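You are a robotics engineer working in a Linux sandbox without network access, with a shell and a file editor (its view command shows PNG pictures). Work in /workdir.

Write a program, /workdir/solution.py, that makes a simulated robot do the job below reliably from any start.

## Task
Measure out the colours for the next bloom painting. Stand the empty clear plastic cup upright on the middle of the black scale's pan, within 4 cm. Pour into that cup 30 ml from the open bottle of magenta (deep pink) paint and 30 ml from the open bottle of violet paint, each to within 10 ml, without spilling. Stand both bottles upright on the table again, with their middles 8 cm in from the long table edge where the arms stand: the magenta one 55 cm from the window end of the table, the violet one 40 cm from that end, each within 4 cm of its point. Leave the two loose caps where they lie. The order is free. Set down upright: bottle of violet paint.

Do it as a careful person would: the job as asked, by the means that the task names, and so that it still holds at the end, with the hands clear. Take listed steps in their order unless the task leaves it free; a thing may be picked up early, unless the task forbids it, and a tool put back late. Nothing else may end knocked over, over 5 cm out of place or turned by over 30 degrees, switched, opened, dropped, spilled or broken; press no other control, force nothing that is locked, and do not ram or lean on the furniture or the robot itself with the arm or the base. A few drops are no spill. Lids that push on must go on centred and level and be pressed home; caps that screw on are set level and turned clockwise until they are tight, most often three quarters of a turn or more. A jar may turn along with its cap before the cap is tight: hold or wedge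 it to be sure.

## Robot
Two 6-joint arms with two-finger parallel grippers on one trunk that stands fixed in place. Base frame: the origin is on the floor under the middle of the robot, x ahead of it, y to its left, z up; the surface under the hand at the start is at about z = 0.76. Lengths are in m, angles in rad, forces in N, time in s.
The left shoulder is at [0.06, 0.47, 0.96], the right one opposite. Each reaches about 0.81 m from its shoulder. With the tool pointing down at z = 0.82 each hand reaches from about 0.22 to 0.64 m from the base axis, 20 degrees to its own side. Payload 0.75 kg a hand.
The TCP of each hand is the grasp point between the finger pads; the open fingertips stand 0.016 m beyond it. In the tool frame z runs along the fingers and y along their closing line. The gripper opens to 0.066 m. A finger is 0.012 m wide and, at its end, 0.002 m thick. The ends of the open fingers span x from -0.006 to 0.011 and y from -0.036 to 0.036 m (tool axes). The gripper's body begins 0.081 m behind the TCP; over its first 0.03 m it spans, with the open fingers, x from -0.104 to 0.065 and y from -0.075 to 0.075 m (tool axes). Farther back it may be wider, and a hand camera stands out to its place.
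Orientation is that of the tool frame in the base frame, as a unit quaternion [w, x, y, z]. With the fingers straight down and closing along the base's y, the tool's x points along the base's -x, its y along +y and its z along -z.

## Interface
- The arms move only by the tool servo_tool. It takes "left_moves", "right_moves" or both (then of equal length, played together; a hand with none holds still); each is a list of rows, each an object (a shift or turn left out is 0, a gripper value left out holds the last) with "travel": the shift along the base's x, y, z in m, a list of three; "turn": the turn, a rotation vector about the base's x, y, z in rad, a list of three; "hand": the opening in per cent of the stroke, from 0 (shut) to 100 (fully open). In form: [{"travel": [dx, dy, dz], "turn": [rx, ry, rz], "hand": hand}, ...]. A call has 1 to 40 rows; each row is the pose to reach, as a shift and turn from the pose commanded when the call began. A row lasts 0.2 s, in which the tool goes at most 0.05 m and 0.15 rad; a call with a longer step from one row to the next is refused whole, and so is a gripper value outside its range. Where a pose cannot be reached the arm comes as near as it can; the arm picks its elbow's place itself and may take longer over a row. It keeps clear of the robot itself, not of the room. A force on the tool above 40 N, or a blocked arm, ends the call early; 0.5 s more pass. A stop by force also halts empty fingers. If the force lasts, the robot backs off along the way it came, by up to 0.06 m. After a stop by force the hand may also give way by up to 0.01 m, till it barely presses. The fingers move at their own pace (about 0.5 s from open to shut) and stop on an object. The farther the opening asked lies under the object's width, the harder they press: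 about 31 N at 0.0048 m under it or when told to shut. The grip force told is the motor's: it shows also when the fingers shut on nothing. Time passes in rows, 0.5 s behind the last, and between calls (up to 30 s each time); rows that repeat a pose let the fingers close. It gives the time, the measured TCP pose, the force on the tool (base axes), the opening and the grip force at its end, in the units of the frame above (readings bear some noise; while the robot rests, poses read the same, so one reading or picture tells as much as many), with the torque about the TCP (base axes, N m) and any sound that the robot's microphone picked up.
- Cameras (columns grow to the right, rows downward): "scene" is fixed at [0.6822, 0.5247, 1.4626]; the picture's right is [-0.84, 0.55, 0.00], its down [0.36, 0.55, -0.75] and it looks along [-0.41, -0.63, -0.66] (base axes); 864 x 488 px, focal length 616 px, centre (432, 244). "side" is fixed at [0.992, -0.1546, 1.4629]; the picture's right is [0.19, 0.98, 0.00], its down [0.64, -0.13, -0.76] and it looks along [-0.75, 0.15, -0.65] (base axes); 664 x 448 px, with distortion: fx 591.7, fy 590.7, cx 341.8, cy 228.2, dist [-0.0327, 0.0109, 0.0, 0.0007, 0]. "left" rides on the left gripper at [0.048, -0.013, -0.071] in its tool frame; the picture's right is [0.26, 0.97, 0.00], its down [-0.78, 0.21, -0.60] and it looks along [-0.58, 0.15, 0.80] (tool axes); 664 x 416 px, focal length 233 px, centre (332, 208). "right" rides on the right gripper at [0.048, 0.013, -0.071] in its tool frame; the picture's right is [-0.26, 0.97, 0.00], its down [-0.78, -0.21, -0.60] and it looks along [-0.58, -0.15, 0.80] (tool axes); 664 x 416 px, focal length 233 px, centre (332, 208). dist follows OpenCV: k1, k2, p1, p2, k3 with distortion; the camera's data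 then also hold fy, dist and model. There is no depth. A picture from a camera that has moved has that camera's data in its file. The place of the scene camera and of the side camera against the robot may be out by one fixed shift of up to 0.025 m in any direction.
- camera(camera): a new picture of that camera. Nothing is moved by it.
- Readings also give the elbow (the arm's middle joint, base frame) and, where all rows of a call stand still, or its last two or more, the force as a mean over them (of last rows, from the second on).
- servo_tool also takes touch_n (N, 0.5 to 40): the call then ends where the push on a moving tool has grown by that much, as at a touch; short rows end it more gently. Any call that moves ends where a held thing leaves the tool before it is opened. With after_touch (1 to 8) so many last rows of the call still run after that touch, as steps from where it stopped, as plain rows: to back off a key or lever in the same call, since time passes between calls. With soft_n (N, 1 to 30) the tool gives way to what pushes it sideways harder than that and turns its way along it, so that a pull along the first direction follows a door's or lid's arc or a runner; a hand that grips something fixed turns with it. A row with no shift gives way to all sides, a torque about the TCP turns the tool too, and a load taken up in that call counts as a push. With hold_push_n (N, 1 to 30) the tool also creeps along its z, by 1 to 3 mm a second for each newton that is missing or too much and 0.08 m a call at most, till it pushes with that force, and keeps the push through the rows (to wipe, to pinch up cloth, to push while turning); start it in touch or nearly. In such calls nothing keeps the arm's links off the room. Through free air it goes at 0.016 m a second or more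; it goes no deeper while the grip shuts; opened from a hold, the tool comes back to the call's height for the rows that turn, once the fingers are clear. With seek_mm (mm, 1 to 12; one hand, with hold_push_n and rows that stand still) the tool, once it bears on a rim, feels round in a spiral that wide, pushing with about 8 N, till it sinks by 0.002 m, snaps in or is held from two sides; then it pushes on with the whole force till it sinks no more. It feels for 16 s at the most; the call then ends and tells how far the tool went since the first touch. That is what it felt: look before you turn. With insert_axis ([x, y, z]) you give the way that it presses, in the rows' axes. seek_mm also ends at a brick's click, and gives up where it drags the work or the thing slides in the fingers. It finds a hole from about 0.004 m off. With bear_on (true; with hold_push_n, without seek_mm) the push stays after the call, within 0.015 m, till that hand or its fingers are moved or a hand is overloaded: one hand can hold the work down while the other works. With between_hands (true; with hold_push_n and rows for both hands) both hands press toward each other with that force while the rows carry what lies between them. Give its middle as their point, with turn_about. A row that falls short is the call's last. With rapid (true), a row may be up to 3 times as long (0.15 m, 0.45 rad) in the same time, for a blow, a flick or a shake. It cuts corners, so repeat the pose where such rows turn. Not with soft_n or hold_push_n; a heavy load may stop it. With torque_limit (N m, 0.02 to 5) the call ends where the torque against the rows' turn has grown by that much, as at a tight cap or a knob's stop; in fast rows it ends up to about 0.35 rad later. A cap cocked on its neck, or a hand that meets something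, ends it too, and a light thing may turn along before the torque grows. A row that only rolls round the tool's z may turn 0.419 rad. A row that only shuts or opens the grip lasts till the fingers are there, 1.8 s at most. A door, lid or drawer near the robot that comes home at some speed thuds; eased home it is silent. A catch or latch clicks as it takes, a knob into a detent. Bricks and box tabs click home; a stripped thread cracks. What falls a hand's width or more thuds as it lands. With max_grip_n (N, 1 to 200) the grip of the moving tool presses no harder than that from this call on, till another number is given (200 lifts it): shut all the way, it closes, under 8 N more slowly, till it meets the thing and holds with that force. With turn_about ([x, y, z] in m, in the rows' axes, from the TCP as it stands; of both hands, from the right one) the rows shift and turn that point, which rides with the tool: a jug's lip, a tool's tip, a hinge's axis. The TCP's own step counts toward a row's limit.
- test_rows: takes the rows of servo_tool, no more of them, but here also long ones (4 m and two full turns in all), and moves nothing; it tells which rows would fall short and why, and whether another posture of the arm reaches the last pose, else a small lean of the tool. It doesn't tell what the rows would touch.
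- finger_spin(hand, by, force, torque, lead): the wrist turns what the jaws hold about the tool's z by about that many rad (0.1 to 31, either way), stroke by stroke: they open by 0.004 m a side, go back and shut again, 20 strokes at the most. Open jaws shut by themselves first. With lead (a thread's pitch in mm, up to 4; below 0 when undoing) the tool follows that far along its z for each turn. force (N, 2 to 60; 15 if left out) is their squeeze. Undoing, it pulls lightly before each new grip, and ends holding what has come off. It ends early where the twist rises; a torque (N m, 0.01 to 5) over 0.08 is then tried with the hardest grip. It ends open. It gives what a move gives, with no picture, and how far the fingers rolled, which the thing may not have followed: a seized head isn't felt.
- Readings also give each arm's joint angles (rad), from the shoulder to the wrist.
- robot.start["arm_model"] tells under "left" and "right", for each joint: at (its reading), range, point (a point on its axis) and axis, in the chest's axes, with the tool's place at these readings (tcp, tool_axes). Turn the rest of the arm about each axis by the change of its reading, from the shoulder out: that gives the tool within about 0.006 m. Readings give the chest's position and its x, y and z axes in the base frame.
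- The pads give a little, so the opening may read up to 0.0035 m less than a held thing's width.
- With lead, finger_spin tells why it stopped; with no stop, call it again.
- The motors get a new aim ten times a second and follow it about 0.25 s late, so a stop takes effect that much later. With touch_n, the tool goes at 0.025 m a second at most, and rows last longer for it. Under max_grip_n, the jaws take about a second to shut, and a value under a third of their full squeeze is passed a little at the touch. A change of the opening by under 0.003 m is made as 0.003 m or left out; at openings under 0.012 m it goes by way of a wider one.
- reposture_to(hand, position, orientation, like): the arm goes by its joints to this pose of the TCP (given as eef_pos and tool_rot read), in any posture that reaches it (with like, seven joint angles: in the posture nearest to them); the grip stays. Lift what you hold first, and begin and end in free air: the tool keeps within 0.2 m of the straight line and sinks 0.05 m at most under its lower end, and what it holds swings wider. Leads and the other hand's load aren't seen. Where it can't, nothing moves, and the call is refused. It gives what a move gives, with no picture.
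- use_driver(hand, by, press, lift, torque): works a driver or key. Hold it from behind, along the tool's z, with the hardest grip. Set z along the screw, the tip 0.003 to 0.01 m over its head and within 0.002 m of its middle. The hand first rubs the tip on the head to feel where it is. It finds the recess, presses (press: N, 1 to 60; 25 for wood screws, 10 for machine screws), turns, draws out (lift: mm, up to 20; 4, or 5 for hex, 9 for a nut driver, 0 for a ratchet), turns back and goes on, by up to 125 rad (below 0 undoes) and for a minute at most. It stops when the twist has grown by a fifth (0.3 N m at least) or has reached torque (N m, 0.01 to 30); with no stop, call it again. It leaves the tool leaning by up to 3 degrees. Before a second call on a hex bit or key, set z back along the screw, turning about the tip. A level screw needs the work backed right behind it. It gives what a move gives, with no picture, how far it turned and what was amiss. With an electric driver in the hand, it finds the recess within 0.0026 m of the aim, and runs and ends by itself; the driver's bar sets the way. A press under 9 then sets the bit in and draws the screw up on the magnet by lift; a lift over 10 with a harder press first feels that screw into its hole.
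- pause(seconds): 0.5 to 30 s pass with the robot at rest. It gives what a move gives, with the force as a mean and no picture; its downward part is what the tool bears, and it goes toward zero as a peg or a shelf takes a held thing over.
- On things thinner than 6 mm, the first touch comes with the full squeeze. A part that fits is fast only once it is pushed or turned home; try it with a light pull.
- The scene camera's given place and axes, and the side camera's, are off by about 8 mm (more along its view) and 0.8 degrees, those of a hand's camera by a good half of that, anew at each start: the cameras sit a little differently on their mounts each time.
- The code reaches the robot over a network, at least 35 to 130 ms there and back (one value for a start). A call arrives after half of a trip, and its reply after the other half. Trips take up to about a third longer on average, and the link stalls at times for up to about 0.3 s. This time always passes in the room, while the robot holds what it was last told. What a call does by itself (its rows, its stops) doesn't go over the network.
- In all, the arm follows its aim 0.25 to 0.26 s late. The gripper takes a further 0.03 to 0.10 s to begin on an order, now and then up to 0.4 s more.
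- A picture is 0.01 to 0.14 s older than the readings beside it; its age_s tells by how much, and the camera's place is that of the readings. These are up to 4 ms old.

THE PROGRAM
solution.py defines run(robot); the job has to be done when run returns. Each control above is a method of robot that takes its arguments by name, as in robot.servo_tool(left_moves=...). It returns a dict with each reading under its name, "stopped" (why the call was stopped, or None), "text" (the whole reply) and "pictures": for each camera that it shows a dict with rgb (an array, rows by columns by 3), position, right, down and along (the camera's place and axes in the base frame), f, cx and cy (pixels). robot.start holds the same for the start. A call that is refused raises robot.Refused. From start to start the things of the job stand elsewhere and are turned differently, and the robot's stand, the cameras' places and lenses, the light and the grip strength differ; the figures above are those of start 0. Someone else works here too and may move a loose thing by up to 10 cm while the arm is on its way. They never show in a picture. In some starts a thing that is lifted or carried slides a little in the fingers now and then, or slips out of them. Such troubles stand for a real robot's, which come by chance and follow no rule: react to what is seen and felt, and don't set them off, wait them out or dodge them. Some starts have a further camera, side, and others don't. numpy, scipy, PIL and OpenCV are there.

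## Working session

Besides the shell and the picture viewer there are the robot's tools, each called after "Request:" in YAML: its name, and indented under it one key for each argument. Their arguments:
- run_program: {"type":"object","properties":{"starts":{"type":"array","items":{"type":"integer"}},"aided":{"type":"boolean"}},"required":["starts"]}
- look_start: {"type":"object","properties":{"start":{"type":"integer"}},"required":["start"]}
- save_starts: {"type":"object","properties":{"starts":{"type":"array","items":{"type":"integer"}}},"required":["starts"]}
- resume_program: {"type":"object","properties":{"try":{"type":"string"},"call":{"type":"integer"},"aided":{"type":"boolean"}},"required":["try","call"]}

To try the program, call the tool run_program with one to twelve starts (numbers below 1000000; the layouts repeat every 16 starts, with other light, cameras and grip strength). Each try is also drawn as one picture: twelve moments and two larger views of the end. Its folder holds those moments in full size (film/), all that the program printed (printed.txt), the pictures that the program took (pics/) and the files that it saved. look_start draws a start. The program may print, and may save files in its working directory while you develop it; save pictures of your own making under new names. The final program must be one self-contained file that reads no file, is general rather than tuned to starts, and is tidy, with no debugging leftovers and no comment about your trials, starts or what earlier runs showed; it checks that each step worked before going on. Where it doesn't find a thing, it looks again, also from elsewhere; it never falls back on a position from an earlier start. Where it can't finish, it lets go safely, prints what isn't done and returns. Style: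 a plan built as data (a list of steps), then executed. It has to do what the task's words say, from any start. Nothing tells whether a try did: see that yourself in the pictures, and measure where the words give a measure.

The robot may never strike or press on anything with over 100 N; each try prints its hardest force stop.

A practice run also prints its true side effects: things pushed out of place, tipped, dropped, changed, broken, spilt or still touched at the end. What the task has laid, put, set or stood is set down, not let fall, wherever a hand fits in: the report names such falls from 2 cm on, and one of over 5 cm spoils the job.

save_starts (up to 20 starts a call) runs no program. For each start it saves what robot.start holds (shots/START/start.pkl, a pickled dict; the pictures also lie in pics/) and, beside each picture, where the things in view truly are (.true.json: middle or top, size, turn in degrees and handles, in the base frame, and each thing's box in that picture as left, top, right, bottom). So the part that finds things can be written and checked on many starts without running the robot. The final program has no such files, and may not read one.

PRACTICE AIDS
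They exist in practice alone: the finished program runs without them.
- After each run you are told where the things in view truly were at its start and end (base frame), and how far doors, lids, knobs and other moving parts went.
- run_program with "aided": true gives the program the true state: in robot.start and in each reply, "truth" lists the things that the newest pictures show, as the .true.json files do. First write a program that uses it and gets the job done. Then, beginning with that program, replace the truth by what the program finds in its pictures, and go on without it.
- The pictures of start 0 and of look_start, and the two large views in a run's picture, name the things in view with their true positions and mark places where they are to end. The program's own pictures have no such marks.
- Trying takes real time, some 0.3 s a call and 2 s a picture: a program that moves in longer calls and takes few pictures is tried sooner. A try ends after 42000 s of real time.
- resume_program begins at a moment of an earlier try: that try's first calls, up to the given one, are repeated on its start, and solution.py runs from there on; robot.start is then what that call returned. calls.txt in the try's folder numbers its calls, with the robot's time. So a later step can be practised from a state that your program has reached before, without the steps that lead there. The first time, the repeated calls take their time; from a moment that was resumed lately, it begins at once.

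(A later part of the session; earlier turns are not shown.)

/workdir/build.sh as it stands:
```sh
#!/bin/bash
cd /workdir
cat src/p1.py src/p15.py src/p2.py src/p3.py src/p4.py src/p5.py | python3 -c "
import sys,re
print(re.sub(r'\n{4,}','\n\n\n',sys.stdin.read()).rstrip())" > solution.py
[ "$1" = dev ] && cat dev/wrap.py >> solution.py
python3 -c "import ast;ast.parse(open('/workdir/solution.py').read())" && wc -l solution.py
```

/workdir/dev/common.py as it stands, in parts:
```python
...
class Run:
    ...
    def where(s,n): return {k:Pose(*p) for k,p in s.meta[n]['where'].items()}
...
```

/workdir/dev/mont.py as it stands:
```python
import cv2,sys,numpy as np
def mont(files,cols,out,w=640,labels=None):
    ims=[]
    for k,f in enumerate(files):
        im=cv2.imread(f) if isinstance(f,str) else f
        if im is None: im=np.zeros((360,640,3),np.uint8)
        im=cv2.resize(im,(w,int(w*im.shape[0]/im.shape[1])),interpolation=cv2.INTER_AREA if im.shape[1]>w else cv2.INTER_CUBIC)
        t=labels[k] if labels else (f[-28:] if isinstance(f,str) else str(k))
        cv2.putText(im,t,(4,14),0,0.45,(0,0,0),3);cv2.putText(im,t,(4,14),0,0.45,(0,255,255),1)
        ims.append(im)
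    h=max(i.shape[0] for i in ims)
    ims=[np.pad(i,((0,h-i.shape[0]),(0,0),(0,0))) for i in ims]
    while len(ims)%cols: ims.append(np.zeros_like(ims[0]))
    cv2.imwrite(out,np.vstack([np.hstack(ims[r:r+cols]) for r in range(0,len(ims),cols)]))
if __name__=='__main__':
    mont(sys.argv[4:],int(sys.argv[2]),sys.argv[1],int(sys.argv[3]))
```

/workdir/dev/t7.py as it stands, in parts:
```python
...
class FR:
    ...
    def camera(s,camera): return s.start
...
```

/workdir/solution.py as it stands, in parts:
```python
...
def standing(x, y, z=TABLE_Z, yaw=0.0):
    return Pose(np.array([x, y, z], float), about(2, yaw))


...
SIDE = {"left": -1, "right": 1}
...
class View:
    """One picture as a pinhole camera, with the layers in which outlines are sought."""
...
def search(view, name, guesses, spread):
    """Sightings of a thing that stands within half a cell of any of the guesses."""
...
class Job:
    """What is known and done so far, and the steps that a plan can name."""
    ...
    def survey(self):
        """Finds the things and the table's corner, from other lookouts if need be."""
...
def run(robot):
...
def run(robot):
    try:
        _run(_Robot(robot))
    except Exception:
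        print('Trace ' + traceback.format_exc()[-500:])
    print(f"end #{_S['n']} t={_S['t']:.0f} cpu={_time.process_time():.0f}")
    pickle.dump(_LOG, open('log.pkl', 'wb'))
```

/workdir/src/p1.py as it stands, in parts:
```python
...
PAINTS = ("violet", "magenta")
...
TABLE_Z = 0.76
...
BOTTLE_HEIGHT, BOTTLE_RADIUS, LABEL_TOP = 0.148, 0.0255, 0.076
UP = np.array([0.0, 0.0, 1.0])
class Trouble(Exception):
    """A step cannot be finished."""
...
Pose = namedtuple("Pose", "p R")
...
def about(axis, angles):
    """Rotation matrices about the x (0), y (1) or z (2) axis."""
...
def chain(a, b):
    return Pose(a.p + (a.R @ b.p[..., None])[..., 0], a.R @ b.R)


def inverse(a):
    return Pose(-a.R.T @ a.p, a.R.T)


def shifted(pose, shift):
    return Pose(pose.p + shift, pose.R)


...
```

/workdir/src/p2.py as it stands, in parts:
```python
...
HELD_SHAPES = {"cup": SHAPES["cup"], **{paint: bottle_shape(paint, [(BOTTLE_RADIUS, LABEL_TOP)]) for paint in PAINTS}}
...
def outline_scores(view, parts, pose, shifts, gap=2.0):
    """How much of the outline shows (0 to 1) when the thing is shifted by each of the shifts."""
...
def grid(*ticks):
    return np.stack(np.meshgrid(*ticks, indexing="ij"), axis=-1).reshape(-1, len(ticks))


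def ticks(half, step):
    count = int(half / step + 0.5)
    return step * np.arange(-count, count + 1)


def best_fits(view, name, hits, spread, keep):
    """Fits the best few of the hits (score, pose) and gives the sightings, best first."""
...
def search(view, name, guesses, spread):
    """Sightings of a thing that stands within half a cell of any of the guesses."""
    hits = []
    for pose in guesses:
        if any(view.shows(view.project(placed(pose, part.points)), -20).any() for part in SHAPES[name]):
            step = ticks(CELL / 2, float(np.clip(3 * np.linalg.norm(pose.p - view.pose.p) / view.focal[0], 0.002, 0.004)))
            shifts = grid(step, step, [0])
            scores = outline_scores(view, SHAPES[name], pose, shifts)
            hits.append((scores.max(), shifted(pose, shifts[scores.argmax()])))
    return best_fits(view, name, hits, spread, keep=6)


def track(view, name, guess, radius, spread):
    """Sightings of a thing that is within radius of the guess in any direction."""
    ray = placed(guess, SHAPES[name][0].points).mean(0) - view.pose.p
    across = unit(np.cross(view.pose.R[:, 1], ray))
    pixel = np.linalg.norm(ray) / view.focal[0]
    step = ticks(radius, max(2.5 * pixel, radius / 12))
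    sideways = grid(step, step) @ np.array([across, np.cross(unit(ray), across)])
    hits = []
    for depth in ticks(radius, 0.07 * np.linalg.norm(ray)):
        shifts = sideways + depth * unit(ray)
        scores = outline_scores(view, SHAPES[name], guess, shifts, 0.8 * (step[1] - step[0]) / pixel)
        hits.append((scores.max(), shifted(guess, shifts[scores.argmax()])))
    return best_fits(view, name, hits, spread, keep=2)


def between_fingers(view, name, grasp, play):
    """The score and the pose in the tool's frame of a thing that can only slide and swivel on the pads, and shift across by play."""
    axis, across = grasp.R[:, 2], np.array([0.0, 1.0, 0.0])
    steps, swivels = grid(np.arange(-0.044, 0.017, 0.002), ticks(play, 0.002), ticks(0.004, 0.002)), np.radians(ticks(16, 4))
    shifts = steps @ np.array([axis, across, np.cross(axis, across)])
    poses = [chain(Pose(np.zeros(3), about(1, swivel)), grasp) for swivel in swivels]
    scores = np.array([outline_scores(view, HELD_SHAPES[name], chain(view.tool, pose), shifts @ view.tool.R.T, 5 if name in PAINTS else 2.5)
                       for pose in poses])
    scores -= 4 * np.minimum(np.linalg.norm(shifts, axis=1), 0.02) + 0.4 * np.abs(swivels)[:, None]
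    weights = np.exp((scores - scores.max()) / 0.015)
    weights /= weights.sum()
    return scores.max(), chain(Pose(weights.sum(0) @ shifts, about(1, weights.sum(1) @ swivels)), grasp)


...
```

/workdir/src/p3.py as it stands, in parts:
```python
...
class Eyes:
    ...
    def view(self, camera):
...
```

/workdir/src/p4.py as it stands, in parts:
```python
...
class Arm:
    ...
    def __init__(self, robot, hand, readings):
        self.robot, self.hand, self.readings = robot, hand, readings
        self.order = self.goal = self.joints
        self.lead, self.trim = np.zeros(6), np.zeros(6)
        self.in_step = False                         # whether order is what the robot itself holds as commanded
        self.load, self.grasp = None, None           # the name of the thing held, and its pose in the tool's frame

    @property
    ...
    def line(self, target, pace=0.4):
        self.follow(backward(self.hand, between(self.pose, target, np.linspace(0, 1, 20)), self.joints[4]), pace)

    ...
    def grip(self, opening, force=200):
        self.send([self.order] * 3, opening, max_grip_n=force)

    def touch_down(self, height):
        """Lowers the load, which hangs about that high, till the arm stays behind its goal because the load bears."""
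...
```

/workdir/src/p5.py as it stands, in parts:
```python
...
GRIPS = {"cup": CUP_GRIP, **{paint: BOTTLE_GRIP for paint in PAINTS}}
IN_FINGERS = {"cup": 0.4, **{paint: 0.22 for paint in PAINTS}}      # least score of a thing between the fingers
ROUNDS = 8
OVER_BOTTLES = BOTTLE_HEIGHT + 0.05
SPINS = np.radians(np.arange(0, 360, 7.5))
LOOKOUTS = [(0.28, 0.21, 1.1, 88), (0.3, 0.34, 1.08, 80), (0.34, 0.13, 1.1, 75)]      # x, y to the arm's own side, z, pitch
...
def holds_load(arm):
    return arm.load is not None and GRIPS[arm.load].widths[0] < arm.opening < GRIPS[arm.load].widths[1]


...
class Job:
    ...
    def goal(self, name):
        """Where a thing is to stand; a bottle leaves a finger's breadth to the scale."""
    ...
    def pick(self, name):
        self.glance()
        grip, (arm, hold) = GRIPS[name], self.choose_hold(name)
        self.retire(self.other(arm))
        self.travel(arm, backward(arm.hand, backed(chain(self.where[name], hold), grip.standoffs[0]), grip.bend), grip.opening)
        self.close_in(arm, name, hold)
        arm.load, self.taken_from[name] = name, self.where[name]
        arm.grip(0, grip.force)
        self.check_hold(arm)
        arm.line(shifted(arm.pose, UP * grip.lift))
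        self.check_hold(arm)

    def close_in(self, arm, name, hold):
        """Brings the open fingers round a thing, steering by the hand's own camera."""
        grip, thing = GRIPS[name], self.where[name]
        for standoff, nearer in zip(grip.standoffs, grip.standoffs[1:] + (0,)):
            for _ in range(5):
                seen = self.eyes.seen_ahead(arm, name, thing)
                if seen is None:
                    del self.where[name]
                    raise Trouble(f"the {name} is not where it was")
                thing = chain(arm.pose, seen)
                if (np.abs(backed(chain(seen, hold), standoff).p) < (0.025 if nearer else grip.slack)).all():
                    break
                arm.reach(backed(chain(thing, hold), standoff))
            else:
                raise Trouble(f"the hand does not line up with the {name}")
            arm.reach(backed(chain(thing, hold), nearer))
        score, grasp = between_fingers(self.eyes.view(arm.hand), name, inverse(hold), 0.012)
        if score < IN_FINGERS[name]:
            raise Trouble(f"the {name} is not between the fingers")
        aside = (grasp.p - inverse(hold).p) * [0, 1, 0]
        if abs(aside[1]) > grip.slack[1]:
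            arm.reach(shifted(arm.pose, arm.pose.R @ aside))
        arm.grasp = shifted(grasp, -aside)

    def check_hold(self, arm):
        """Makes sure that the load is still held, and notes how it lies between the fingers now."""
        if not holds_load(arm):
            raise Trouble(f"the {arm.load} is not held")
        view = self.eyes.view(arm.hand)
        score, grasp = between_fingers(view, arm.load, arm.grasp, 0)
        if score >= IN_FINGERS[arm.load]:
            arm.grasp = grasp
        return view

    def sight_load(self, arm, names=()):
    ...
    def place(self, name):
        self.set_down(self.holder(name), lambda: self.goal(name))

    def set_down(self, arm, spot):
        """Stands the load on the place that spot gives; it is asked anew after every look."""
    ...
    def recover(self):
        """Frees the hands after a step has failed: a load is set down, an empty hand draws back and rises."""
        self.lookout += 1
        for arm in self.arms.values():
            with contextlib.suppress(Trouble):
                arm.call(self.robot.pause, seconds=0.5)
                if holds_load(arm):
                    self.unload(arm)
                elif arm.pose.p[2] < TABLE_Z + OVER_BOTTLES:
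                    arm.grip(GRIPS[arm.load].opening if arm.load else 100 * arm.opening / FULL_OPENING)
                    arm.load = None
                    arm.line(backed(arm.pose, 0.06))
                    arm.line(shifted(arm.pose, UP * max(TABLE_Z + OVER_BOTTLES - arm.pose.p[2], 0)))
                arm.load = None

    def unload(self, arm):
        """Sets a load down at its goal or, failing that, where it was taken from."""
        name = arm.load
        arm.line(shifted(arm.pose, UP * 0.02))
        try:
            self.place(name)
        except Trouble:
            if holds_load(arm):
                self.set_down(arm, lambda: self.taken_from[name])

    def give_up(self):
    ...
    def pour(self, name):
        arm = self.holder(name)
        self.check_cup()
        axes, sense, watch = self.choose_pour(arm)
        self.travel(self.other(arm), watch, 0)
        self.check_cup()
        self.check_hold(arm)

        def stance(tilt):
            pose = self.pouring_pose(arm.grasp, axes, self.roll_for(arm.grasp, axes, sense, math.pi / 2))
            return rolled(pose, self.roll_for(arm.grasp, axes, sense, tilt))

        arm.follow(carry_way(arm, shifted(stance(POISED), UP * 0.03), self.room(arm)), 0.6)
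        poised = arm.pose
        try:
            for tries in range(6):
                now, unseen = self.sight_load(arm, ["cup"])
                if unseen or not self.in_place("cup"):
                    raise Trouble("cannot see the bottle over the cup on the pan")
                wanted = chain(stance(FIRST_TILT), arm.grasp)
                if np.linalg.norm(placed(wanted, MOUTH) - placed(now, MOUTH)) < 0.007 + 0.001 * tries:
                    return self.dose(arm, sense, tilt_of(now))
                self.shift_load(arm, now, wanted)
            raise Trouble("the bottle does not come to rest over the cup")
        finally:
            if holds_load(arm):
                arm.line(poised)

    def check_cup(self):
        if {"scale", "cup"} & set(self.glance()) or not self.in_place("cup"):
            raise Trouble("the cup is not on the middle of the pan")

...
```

View /workdir/dev/m1.png

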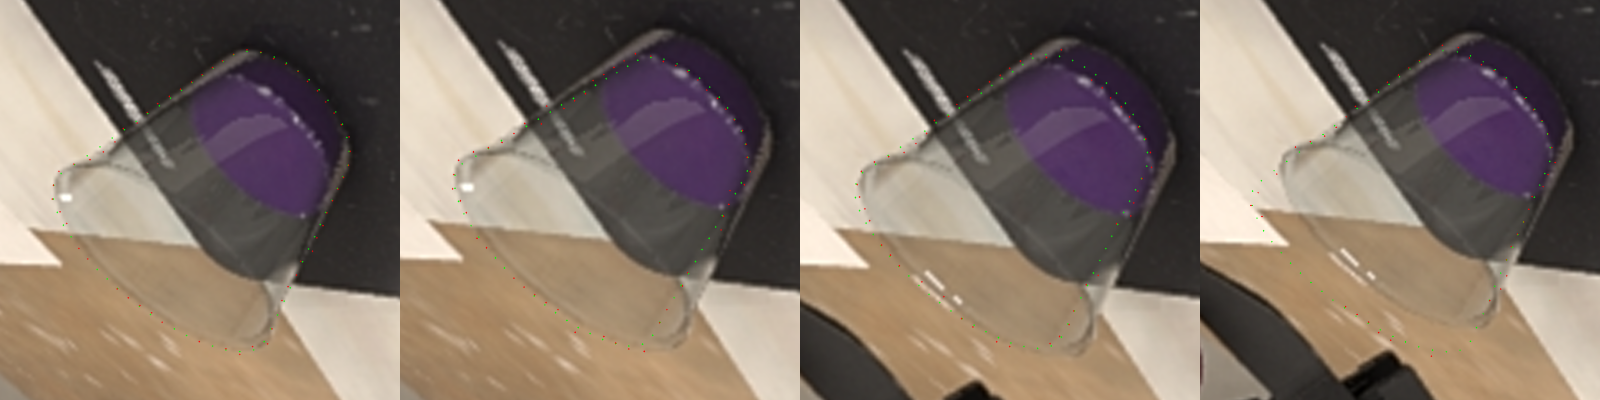

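```bash
cd /workdir; python3 - <<'E'
def sub(f,a,b):
    s=open(f).read(); assert s.count(a)==1,(f,a,s.count(a)); open(f,'w').write(s.replace(a,b))
f='src/p2.py'
sub(f,'''    hits = []
    for depth in ticks(''','''    hits = [(1.0, guess)]
    for depth in ticks(''')
sub(f,'return best_fits(view, name, hits, spread, keep=2)','return best_fits(view, name, hits, spread, keep=3)')
sub(f,'''    axis, across = grasp.R[:, 2], np.array([0.0, 1.0, 0.0])
    steps, swivels = grid(np.arange(-0.044, 0.017, 0.002), ticks(play, 0.002), ticks(0.004, 0.002)), np.radians(ticks(16, 4))
    shifts = steps @ np.array([axis, across, np.cross(axis, across)])
    poses = [chain(Pose(np.zeros(3), about(1, swivel)), grasp) for swivel in swivels]
    scores = np.array([outline_scores(view, HELD_SHAPES[name], chain(view.tool, pose), shifts @ view.tool.R.T, 5 if name in PAINTS else 2.5)
                       for pose in poses])
''','''    sinking, sideways, gap = (0.046, 0.004, 5) if name in PAINTS else (0.014, 0.012, 2.5)
    axis, across = grasp.R[:, 2], np.array([0.0, 1.0, 0.0])
    steps, swivels = grid(np.arange(-sinking, 0.015, 0.002), ticks(play, 0.002), ticks(sideways, 0.002)), np.radians(ticks(16, 4))
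    shifts = steps @ np.array([axis, across, np.cross(axis, across)])
    poses = [chain(Pose(np.zeros(3), about(1, swivel)), grasp) for swivel in swivels]
    scores = np.array([outline_scores(view, HELD_SHAPES[name], chain(view.tool, pose), shifts @ view.tool.R.T, gap) for pose in poses])
''')
f='src/p4.py'
sub(f,'''        self.load, self.grasp = None, None           # the name of the thing held, and its pose in the tool's frame
''','''        self.load = None                             # the name of the thing held
        self.grasp = self.first_grasp = None         # its pose in the tool's frame: now, and when it was taken
''')
f='src/p5.py'
sub(f,'''        arm.grasp = shifted(grasp, -aside)
''','''        arm.grasp = arm.first_grasp = shifted(grasp, -aside)
''')
sub(f,'''        score, grasp = between_fingers(view, arm.load, arm.grasp, 0)
        if score >= IN_FINGERS[arm.load]:
            arm.grasp = grasp
        return view
''','''        score, grasp = between_fingers(view, arm.load, arm.first_grasp, 0.004)
        if score >= IN_FINGERS[arm.load]:
            arm.grasp = grasp
        return view

    def check_firm(self, arm):
        """Makes sure that the load has not slid so far that another slide would lose it."""
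        self.check_hold(arm)
        if arm.load in PAINTS and inverse(arm.grasp).p[2] > HIGHEST_HOLD:
            raise Trouble(f"the {arm.load} has slid in the fingers")
''')
sub(f,'''        arm.grip(0, grip.force)
        self.check_hold(arm)
        arm.line(shifted(arm.pose, UP * grip.lift))
        self.check_hold(arm)
''','''        arm.grip(0, grip.force)
        self.check_hold(arm)
        arm.line(shifted(arm.pose, UP * grip.lift))
        self.check_firm(arm)
''')
sub(f,'''        self.check_cup()
        self.check_hold(arm)
''','''        self.check_cup()
        self.check_firm(arm)
''')
sub(f,'IN_FINGERS = {"cup": 0.4, **{paint: 0.22 for paint in PAINTS}}      # least score of a thing between the fingers\nROUNDS = 8\n',
'''IN_FINGERS = {"cup": 0.4, **{paint: 0.22 for paint in PAINTS}}      # least score of a thing between the fingers
HIGHEST_HOLD, NECK_WIDTHS = 0.088, (0.015, 0.04)     # of a bottle: over its foot, and where it has sunk to its shoulder or neck
ROUNDS = 12
''')
sub(f,'''                elif arm.pose.p[2] < TABLE_Z + OVER_BOTTLES:
                    arm.grip(''','''                elif arm.load or arm.pose.p[2] < TABLE_Z + OVER_BOTTLES:
                    if arm.load in PAINTS and NECK_WIDTHS[0] < arm.opening <= NECK_WIDTHS[1]:
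                        arm.touch_down(arm.pose.p[2] - TABLE_Z - BOTTLE_HEIGHT)
                    arm.grip(''')
sub(f,'''0)))
                arm.load = None
''','''0)))
''')
sub(f,'''        """Sets a load down at its goal or, failing that, where it was taken from."""
        name = arm.load
        arm.line(shifted(arm.pose, UP * 0.02))
        try:
            self.place(name)
        except Trouble:
            if holds_load(arm):
                self.set_down(arm, lambda: self.taken_from[name])
''','''        """Sets a load down at its goal or where it was taken from, at the nearer of the two if it can."""
        name = arm.load
        near, far = sorted([lambda: self.goal(name), lambda: self.taken_from[name]], key=lambda spot: np.linalg.norm(spot().p - arm.pose.p))
        arm.line(shifted(arm.pose, UP * 0.02))
        try:
            self.set_down(arm, near)
        except Trouble:
            if not holds_load(arm):
                raise
            self.set_down(arm, far)
''')
E
sed -n '/def recover/,/# Pouring/p' src/p5.py
```

```text
    def recover(self):
        """Frees the hands after a step has failed: a load is set down, an empty hand draws back and rises."""
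        self.lookout += 1
        for arm in self.arms.values():
            with contextlib.suppress(Trouble):
                arm.call(self.robot.pause, seconds=0.5)
                if holds_load(arm):
                    self.unload(arm)
                elif arm.load or arm.pose.p[2] < TABLE_Z + OVER_BOTTLES:
                    if arm.load in PAINTS and NECK_WIDTHS[0] < arm.opening <= NECK_WIDTHS[1]:
                        arm.touch_down(arm.pose.p[2] - TABLE_Z - BOTTLE_HEIGHT)
                    arm.grip(GRIPS[arm.load].opening if arm.load else 100 * arm.opening / FULL_OPENING)
                    arm.load = None
                    arm.line(backed(arm.pose, 0.06))
                    arm.line(shifted(arm.pose, UP * max(TABLE_Z + OVER_BOTTLES - arm.pose.p[2], 0)))

    def unload(self, arm):
        """Sets a load down at its goal or where it was taken from, at the nearer of the two if it can."""
        name = arm.load
        near, far = sorted([lambda: self.goal(name), lambda: self.taken_from[name]], key=lambda spot: np.linalg.norm(spot().p - arm.pose.p))
        arm.line(shifted(arm.pose, UP * 0.02))
        try:
            self.set_down(arm, near)
        except Trouble:
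            if not holds_load(arm):
                raise
            self.set_down(arm, far)

    def give_up(self):
        """Stands any load on what is under it and takes the hands away."""
        for arm in self.arms.values():
            with contextlib.suppress(Trouble):
                now = chain(arm.pose, arm.grasp) if holds_load(arm) else None
                if now and self.eyes.has_room(arm.load, now):
                    self.shift_load(arm, now, Pose(now.p, righted(now)))
                    arm.touch_down(now.p[2] - self.eyes.settled(arm.load, now).p[2])
                    self.release(arm)
                self.retire(arm)

    # Pouring
```

```bash
cd /workdir; ./build.sh dev
```

```text
1520 solution.py
```

Request:
run_program:
  starts: [13,69]
  aided: true

```text
start 13: the program ran to its end; ended at 247 s after 414 calls; force stops 0; side effects: none; picture: runs/016_start13/film.png
truly, at the start (base frame, m): mixing cup middle [0.458, 0.366, 0.796], turned -82.0 degrees; paint scale pan top [0.386, 0.07, 0.778], turned -90.0 degrees; bottle of magenta paint middle [0.338, 0.257, 0.834], turned -94.0 degrees; front of the table top [0.39, -0.17, 0.76], turned -90.0 degrees; bottle of violet paint middle [0.384, -0.167, 0.834], turned -37.0 degrees; paint scale tare button middle [0.282, 0.015, 0.779], slid to -0.0 (shut 0.0, open 0.002); paint scale middle [0.368, 0.07, 0.769], turned -90.0 degrees; lid middle [0.35, 0.4, 0.769], turned -90.0 degrees; lid middle [0.35, -0.35, 0.769], turned -90.0 degrees; spirit level middle [0.493, -0.31, 0.786], turned -90.0 degrees
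truly, at the end (base frame, m): mixing cup middle [0.39, 0.072, 0.814], turned -139.0 degrees; paint scale pan top [0.386, 0.07, 0.778], turned -90.0 degrees; bottle of magenta paint middle [0.334, -0.086, 0.834], turned 173.0 degrees; front of the table top [0.39, -0.17, 0.76], turned -90.0 degrees; bottle of violet paint middle [0.334, -0.23, 0.834], turned -30.0 degrees; lid middle [0.35, -0.35, 0.769], turned -90.0 degrees; paint scale middle [0.368, 0.07, 0.769], turned -90.0 degrees; lid middle [0.35, 0.4, 0.769], turned -90.0 degrees; paint scale tare button middle [0.282, 0.015, 0.779], slid to -0.0 (shut 0.0, open 0.002); spirit level middle [0.493, -0.31, 0.786], turned -90.0 degrees
truly, parts that move: paint scale tare button slides from 0 (shut) to 2 (open) mm: -0 at the start, -0 to -0 on the way, -0 at the end; paint tray turns from 0 (shut) to 360 (open) degrees: 0 at the start, 0 to 0 on the way, 0 at the end; dial turns from 0 (shut) to 355 (open) degrees: 0 at the start, 0 to 0 on the way, 0 at the end; medium pump slides from 0 (shut) to 13 (open) mm: -0 at the start, -0 to -0 on the way, -0 at the end; blower switch slides from 0 (shut) to 14 (open) mm: 0 at the start, 0 to 0 on the way, 0 at the end; gas knob of the torch turns from 0 (shut) to 90 (open) degrees: 0 at the start, 0 to 0 on the way, 0 at the end
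#414 Done: 34 g of violet, 33 g of magenta in the cup.
#414 end #414 t=246 cpu=20

start 69: the program ran to its end; ended at 230 s after 351 calls; force stops 0; side effects: none; picture: runs/016_start69/film.png
truly, at the start (base frame, m): mixing cup middle [0.502, 0.252, 0.796], turned -78.0 degrees; paint scale pan top [0.466, 0.07, 0.778], turned -90.0 degrees; bottle of magenta paint middle [0.285, 0.171, 0.834], turned 112.0 degrees; front of the table top [0.39, -0.17, 0.76], turned -90.0 degrees; bottle of violet paint middle [0.425, -0.163, 0.834], turned 56.0 degrees; paint scale tare button middle [0.362, 0.015, 0.779], slid to -0.0 (shut 0.0, open 0.002); paint scale middle [0.448, 0.07, 0.769], turned -90.0 degrees; lid middle [0.35, 0.4, 0.769], turned -90.0 degrees; lid middle [0.35, -0.35, 0.769], turned -90.0 degrees
truly, at the end (base frame, m): mixing cup middle [0.465, 0.077, 0.814], turned -115.0 degrees; paint scale pan top [0.466, 0.07, 0.778], turned -90.0 degrees; bottle of magenta paint middle [0.338, -0.089, 0.834], turned 109.0 degrees; front of the table top [0.39, -0.17, 0.76], turned -90.0 degrees; bottle of violet paint middle [0.334, -0.235, 0.834], turned 65.0 degrees; lid middle [0.35, -0.35, 0.769], turned -90.0 degrees; paint scale tare button middle [0.362, 0.015, 0.779], slid to -0.0 (shut 0.0, open 0.002); lid middle [0.35, 0.4, 0.769], turned -90.0 degrees; paint scale middle [0.448, 0.07, 0.769], turned -90.0 degrees; spirit level middle [0.573, -0.31, 0.786], turned -90.0 degrees
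truly, parts that move: paint scale tare button slides from 0 (shut) to 2 (open) mm: -0 at the start, -0 to -0 on the way, -0 at the end; paint tray turns from 0 (shut) to 360 (open) degrees: 0 at the start, 0 to 0 on the way, 0 at the end; dial turns from 0 (shut) to 355 (open) degrees: 0 at the start, 0 to 0 on the way, 0 at the end; medium pump slides from 0 (shut) to 13 (open) mm: -0 at the start, -0 to -0 on the way, -0 at the end; blower switch slides from 0 (shut) to 14 (open) mm: 0 at the start, 0 to 0 on the way, 0 at the end; gas knob of the torch turns from 0 (shut) to 90 (open) degrees: 0 at the start, 0 to 0 on the way, 0 at the end; igniter of the torch slides from 0 (shut) to 4 (open) mm: -0 at the start, -0 to -0 on the way, -0 at the end
#351 Done: 35 g of violet, 35 g of magenta in the cup.
#351 end #351 t=229 cpu=19
```

```bash
cd /workdir; cat > dev/resume.py <<'E'
# python3 dev/resume.py RUN:START CALL 'first action code'  -> dev build that goes on from that call
exec(open('/workdir/dev/common.py').read())
import re,subprocess
r=Run(sys.argv[1]); N=int(sys.argv[2]); ms=[n for n in sorted(r.meta) if n<=N]; m=r.meta[ms[-1]]
L=lambda p:None if p is None else [np.asarray(p[0]).tolist(),np.asarray(p[1]).tolist()]
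st=dict(where={k:L(p) for k,p in m['where'].items()},held={h:(a,L(g)) for h,(a,g) in m['held'].items()},trued={},cit={})
for n in ms:
    c=r.file[n].split('_')[-1][:-4]; q=r.meta[n]
    if c in SIDE: st['cit'][c]=L(chain(inverse(Pose(*q['tool'])),Pose(*q['pose'])))
    else: st['trued'][c]=L(q['pose'])
c=re.search(r'corner \(array\(\[(.*?)\]\), (.*?)\)',open(r.dir+'/dev.txt').read()); st['corner']=L(standing(*eval(c[1]),math.radians(float(c[2]))))
subprocess.run(['/workdir/build.sh','dev'])
open('/workdir/solution.py','a').write(f'''
_ST = {st!r}
_P = lambda p: p and Pose(np.array(p[0]), np.array(p[1]))
_init, _survey = Job.__init__, Job.survey
def _restore(job, robot):
    start = dict(robot.pause(seconds=0.5)); start['pictures'] = {{}}
    for c in [*_ST['trued'], *SIDE]: start['pictures'].update(robot.camera(camera=c)['pictures'])
    robot.start = start; _init(job, robot); e = job.eyes
    e.where.update({{k: _P(p) for k, p in _ST['where'].items()}}); e.trued = {{k: _P(p) for k, p in _ST['trued'].items()}}; e.corner = _P(_ST['corner'])
    for h, a in job.arms.items():
        a.load, a.grasp = _ST['held'][h][0], _P(_ST['held'][h][1]); a.first_grasp = a.grasp
        e.mount[h] = chain(inverse(a.pose), View(h, start['pictures'][h]).pose); e.mount_errors[h] = [_P(_ST['cit'][h]).p - e.mount[h].p] * 8
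        if a.load: job.taken_from[a.load] = e.where[a.load]
def _first(job):
    Job.survey = _survey; left, right = job.arms['left'], job.arms['right']
    {sys.argv[3]}
    job.survey()
Job.__init__, Job.survey = _restore, _first
''')
E
OMP_NUM_THREADS=1 python3 dev/resume.py 15:69 68 'raise Trouble("slipped")'
```

```text
1520 solution.py
```

Request:
resume_program:
  try: "015_start69"
  call: 68
  aided: true

```text
start 69: the program ran to its end; ended at 275 s after 362 calls; force stops 0; side effects: none; picture: runs/017_start69/film.png
truly, at the start (base frame, m): mixing cup middle [0.502, 0.252, 0.796], turned -78.0 degrees; paint scale pan top [0.466, 0.07, 0.778], turned -90.0 degrees; bottle of magenta paint middle [0.285, 0.171, 0.834], turned 112.0 degrees; front of the table top [0.39, -0.17, 0.76], turned -90.0 degrees; bottle of violet paint middle [0.425, -0.163, 0.834], turned 56.0 degrees; paint scale tare button middle [0.362, 0.015, 0.779], slid to -0.0 (shut 0.0, open 0.002); paint scale middle [0.448, 0.07, 0.769], turned -90.0 degrees; lid middle [0.35, 0.4, 0.769], turned -90.0 degrees; lid middle [0.35, -0.35, 0.769], turned -90.0 degrees
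truly, at the end (base frame, m): mixing cup middle [0.468, 0.07, 0.814], turned -112.0 degrees; paint scale pan top [0.466, 0.07, 0.778], turned -90.0 degrees; bottle of magenta paint middle [0.338, -0.092, 0.834], turned 108.0 degrees; front of the table top [0.39, -0.17, 0.76], turned -90.0 degrees; bottle of violet paint middle [0.335, -0.232, 0.834], turned 71.0 degrees; lid middle [0.35, -0.35, 0.769], turned -90.0 degrees; lid middle [0.35, 0.4, 0.769], turned -90.0 degrees; spirit level middle [0.573, -0.31, 0.786], turned -90.0 degrees; paint scale middle [0.448, 0.07, 0.769], turned -90.0 degrees; paint scale tare button middle [0.362, 0.015, 0.779], slid to -0.0 (shut 0.0, open 0.002)
truly, parts that move: paint scale tare button slides from 0 (shut) to 2 (open) mm: -0 at the start, -0 to -0 on the way, -0 at the end; paint tray turns from 0 (shut) to 360 (open) degrees: 0 at the start, 0 to 0 on the way, 0 at the end; dial turns from 0 (shut) to 355 (open) degrees: 0 at the start, 0 to 0 on the way, 0 at the end; medium pump slides from 0 (shut) to 13 (open) mm: -0 at the start, -0 to -0 on the way, -0 at the end; blower switch slides from 0 (shut) to 14 (open) mm: 0 at the start, 0 to 0 on the way, 0 at the end; gas knob of the torch turns from 0 (shut) to 90 (open) degrees: 0 at the start, 0 to 0 on the way, 0 at the end; igniter of the torch slides from 0 (shut) to 4 (open) mm: -0 at the start, -0 to -0 on the way, -0 at the end
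#5 Trouble: slipped.
#362 Done: 35 g of violet, 34 g of magenta in the cup.
#362 end #362 t=275 cpu=15
```

```bash
cd /workdir && ls && cat build.sh && wc -l src/* && ls dev runs | head -80
```

```text
build.sh
dev
pics
runs
shots
solution.py
src
start0
#!/bin/bash
cd /workdir
cat src/p1.py src/p15.py src/p2.py src/p3.py src/p4.py src/p5.py | python3 -c "
import sys,re
print(re.sub(r'\n{4,}','\n\n\n',sys.stdin.read()).rstrip())" > solution.py
[ "$1" = dev ] && cat dev/wrap.py >> solution.py
python3 -c "import ast;ast.parse(open('/workdir/solution.py').read())" && wc -l solution.py
   86 src/p1.py
   91 src/p15.py
  378 src/p2.py
  191 src/p3.py
  222 src/p4.py
  475 src/p5.py
 1443 total
dev:
an1.py
an3.py
an4.py
an5.py
an6.py
an7.py
arm0.py
common.py
e1.py
e2.py
e3.py
ev.py
kin.py
lib0.py
m1.png
m2.png
m3.png
mont.py
resume.py
show.py
summ.py
t1.py
t10.py
t11.py
t12.py
t13.py
t14.py
t15.py
t16.py
t17.py
t18.py
t2.py
t3.py
t4.py
t5.py
t6.py
t7.py
t8.py
t9.py
wrap.py

runs:
002_start0
003_start0
004_start0
005_start0
006_start0
008_start0
009_start1
009_start2
009_start3
009_start4
009_start5
009_start6
010_start1
010_start10
010_start2
010_start4
010_start5
010_start7
010_start8
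010_start9
011_start5
012_start1
012_start2
012_start4
012_start7
012_start8
012_start9
013_start8
014_start10
015_start11
015_start12
015_start13
015_start14
015_start15
015_start21
015_start37
015_start48
```

```bash
cd /workdir && cat src/p1*.py
```

```text
"""Stand the cup on the scale, weigh two paints into it and put the bottles in their places."""
import contextlib
import math
from collections import namedtuple
from functools import lru_cache

import cv2
import numpy as np
from numpy.lib.stride_tricks import sliding_window_view
from scipy.ndimage import gaussian_filter1d
from scipy.spatial.transform import Rotation

# ------------------------------------------------------------------ the job

PAINTS = ("violet", "magenta")
LOOSE = (*PAINTS, "cup")
DOSE, SHORTFALL = 35, 5                              # grams in 30 ml of paint, and by how many a dose may fall short
FROM_EDGE, FROM_END = 0.08, {"magenta": 0.55, "violet": 0.40}
PLACE_TOLERANCE = 0.022                              # a thing farther than this from its place is set down anew
TABLE_Z = 0.76
SCALE_SIZE = (0.22, 0.17, 0.018)
PAN = np.array([0.018, 0.0, SCALE_SIZE[2]])          # in the scale's frame: x runs away from the display
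DISPLAY = np.array([-0.086, 0.0, SCALE_SIZE[2]])
DISPLAY_SIZE = (0.025, 0.061)
CUP_HEIGHT, CUP_RIM, CUP_FOOT = 0.071, 0.036, 0.025
BOTTLE_HEIGHT, BOTTLE_RADIUS, LABEL_TOP = 0.148, 0.0255, 0.076
UP = np.array([0.0, 0.0, 1.0])


class Trouble(Exception):
    """A step cannot be finished."""


# ----------------------------------------------------------------- geometry

Pose = namedtuple("Pose", "p R")


def turn(vector):
    return Rotation.from_rotvec(vector).as_matrix()


def turn_vector(R):
    return Rotation.from_matrix(R).as_rotvec()


def about(axis, angles):
    """Rotation matrices about the x (0), y (1) or z (2) axis."""
    i, j = (axis + 1) % 3, (axis + 2) % 3
    R = np.zeros(np.shape(angles) + (3, 3))
    R[..., axis, axis] = 1
    R[..., i, i] = R[..., j, j] = np.cos(angles)
    R[..., j, i] = np.sin(angles)
    R[..., i, j] = -R[..., j, i]
    return R


def unit(v):
    return v / np.maximum(np.linalg.norm(v, axis=-1, keepdims=True), 1e-9)


def standing(x, y, z=TABLE_Z, yaw=0.0):
    return Pose(np.array([x, y, z], float), about(2, yaw))


def placed(pose, points):
    return pose.p + np.asarray(points) @ pose.R.T


def chain(a, b):
    return Pose(a.p + (a.R @ b.p[..., None])[..., 0], a.R @ b.R)


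def inverse(a):
    return Pose(-a.R.T @ a.p, a.R.T)


def shifted(pose, shift):
    return Pose(pose.p + shift, pose.R)


def tool_pose(reading, hand):
    w, x, y, z = reading[hand + "_tool_rot"]
    return Pose(np.array(reading[hand + "_eef_pos"], float), Rotation.from_quat([x, y, z, w]).as_matrix())




# -------------------------------------------------------- the robot's build

SIDE = {"left": -1, "right": 1}
UPPER_ARM, FOREARM, HAND = math.hypot(0.3, 0.06), 0.3, 0.2
UPPER_ARM_SLANT = math.atan2(0.3, 0.06)
WRIST_TO_TOOL = np.array([[0, 0, 1.0], [0, 1, 0], [-1, 0, 0]])
JOINT_LOW = np.array([-3.05, -1.815, 0.035, -3.05, -1.83, -3.05])
JOINT_HIGH = np.array([3.05, 1.222, 3.107, 3.05, 2.0, 3.05])
FULL_OPENING = 0.066
PLATFORM_TOP, PLATFORM_FRONT = 0.833, 0.18           # the plate that the arms are bolted to
ROBOT_POSTS = np.array([[0.06, 0.47, 0.075, 1.0], [0.06, -0.47, 0.075, 1.0], [0.0, 0.0, 0.03, 2.0]])   # x, y, radius, top

# In the tool frame; y is counted from the finger's pad. Spheres are x, y, z and radius.
FINGER_HULL = np.array([[0.010, -0.001, 0.018], [-0.003, -0.001, 0.018], [0.010, 0.002, 0.018], [0.017, 0.034, -0.028],
                        [0.019, 0.036, -0.040], [0.012, 0.045, -0.066], [-0.02, 0.045, -0.075], [-0.03, -0.002, -0.06]])
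FINGER_SPHERES = np.array([[0.003, 0.004, 0.008, 0.009], [0, 0.008, -0.012, 0.013], [0, 0.017, -0.035, 0.02], [0, 0.018, -0.062, 0.024]])
BODY_SPHERES = np.array([[0, 0.052, -0.096, 0.025], [0, -0.052, -0.096, 0.025], [0, 0, -0.1, 0.035], [0.047, 0, -0.085, 0.02],
                         [-0.078, 0, -0.1, 0.032], [-0.045, 0, -0.125, 0.028], [0, 0, -0.145, 0.038], [0, 0, -0.2, 0.042]])


def shoulder(hand):
    return np.array([0.06, -0.47 * SIDE[hand], 0.96])


def skeleton(hand, joints):
    """The elbow, the wrist and the tool's pose for one or many sets of joint angles."""
    q, side = np.moveaxis(joints, -1, 0), SIDE[hand]
    heading = about(2, side * q[0])
    forearm = heading @ about(1, q[1] + q[2] - math.pi / 2)
    elbow = shoulder(hand) + UPPER_ARM * (heading @ about(1, q[1] - UPPER_ARM_SLANT))[..., 0]
    wrist = elbow + FOREARM * forearm[..., 0]
    R = forearm @ about(0, side * q[3]) @ about(1, q[4]) @ about(0, side * q[5]) @ WRIST_TO_TOOL
    return elbow, wrist, Pose(wrist + HAND * R[..., 2], R)


def forward(hand, joints):
    return skeleton(hand, joints)[2]


def backward(hand, pose, bend):
    """Joint angles for one or many tool poses, with the wrist bent to the side of bend's sign; NaN out of reach."""
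    side, bend = SIDE[hand], np.sign(bend)
    x, y, z = np.moveaxis(pose.p - HAND * pose.R[..., 2] - shoulder(hand), -1, 0)
    heading, out = np.arctan2(y, x), np.hypot(x, y)
    span = np.hypot(out, z)
    with np.errstate(invalid="ignore"):
        upper = np.arctan2(z, out) + np.arccos((UPPER_ARM ** 2 + span ** 2 - FOREARM ** 2) / (2 * UPPER_ARM * span))
    lower = np.arctan2(z - UPPER_ARM * np.sin(upper), out - UPPER_ARM * np.cos(upper))
    M = about(1, lower) @ about(2, -heading) @ pose.R @ WRIST_TO_TOOL.T
    lift = UPPER_ARM_SLANT - upper
    return np.stack([side * heading, lift, math.pi / 2 - lower - lift,
                     side * np.arctan2(bend * M[..., 1, 0], -bend * M[..., 2, 0]),
                     bend * np.arccos(np.clip(M[..., 0, 0], -1, 1)),
                     side * np.arctan2(bend * M[..., 0, 1], bend * M[..., 0, 2])], axis=-1)


def both_fingers(points, opening):
    """A finger's points or spheres, for either finger at this opening."""
    pair = [points.copy(), points.copy()]
    for finger, side in zip(pair, (-1, 1)):
        finger[:, 1] = side * (points[:, 1] + opening / 2)
    return pair


def moved_spheres(pose, spheres):
    centres = pose.p[..., None, :] + spheres[:, :3] @ np.swapaxes(pose.R, -1, -2)
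    return np.concatenate([centres, np.broadcast_to(spheres[:, 3:], centres.shape[:-1] + (1,))], axis=-1)


def link_spheres(start, end, radii):
    share = np.linspace(0, 1, len(radii), endpoint=False)[:, None]
    centres = start[..., None, :] + share * (end - start)[..., None, :]
    return np.concatenate([centres, np.broadcast_to(np.array(radii)[:, None], centres.shape[:-1] + (1,))], axis=-1)


def arm_spheres(hand, joints, opening):
    """Spheres that wrap the forearm and the hand, the fingers first."""
    elbow, wrist, tool = skeleton(hand, joints)
    on_hand = np.vstack(both_fingers(FINGER_SPHERES, opening) + [BODY_SPHERES])
    return np.concatenate([moved_spheres(tool, on_hand), link_spheres(elbow, wrist, [0.055, 0.04, 0.035, 0.04, 0.04, 0.038])], axis=-2)


def whole_arm_spheres(hand, joints, opening):
    upper = link_spheres(shoulder(hand), skeleton(hand, joints)[0], [0.07, 0.04, 0.035, 0.035, 0.035, 0.04])
    return np.vstack([arm_spheres(hand, joints, opening), upper])


def joints_of(reading, hand):
    return np.delete(np.array(reading[hand + "_joint angles"], float), 2)
```

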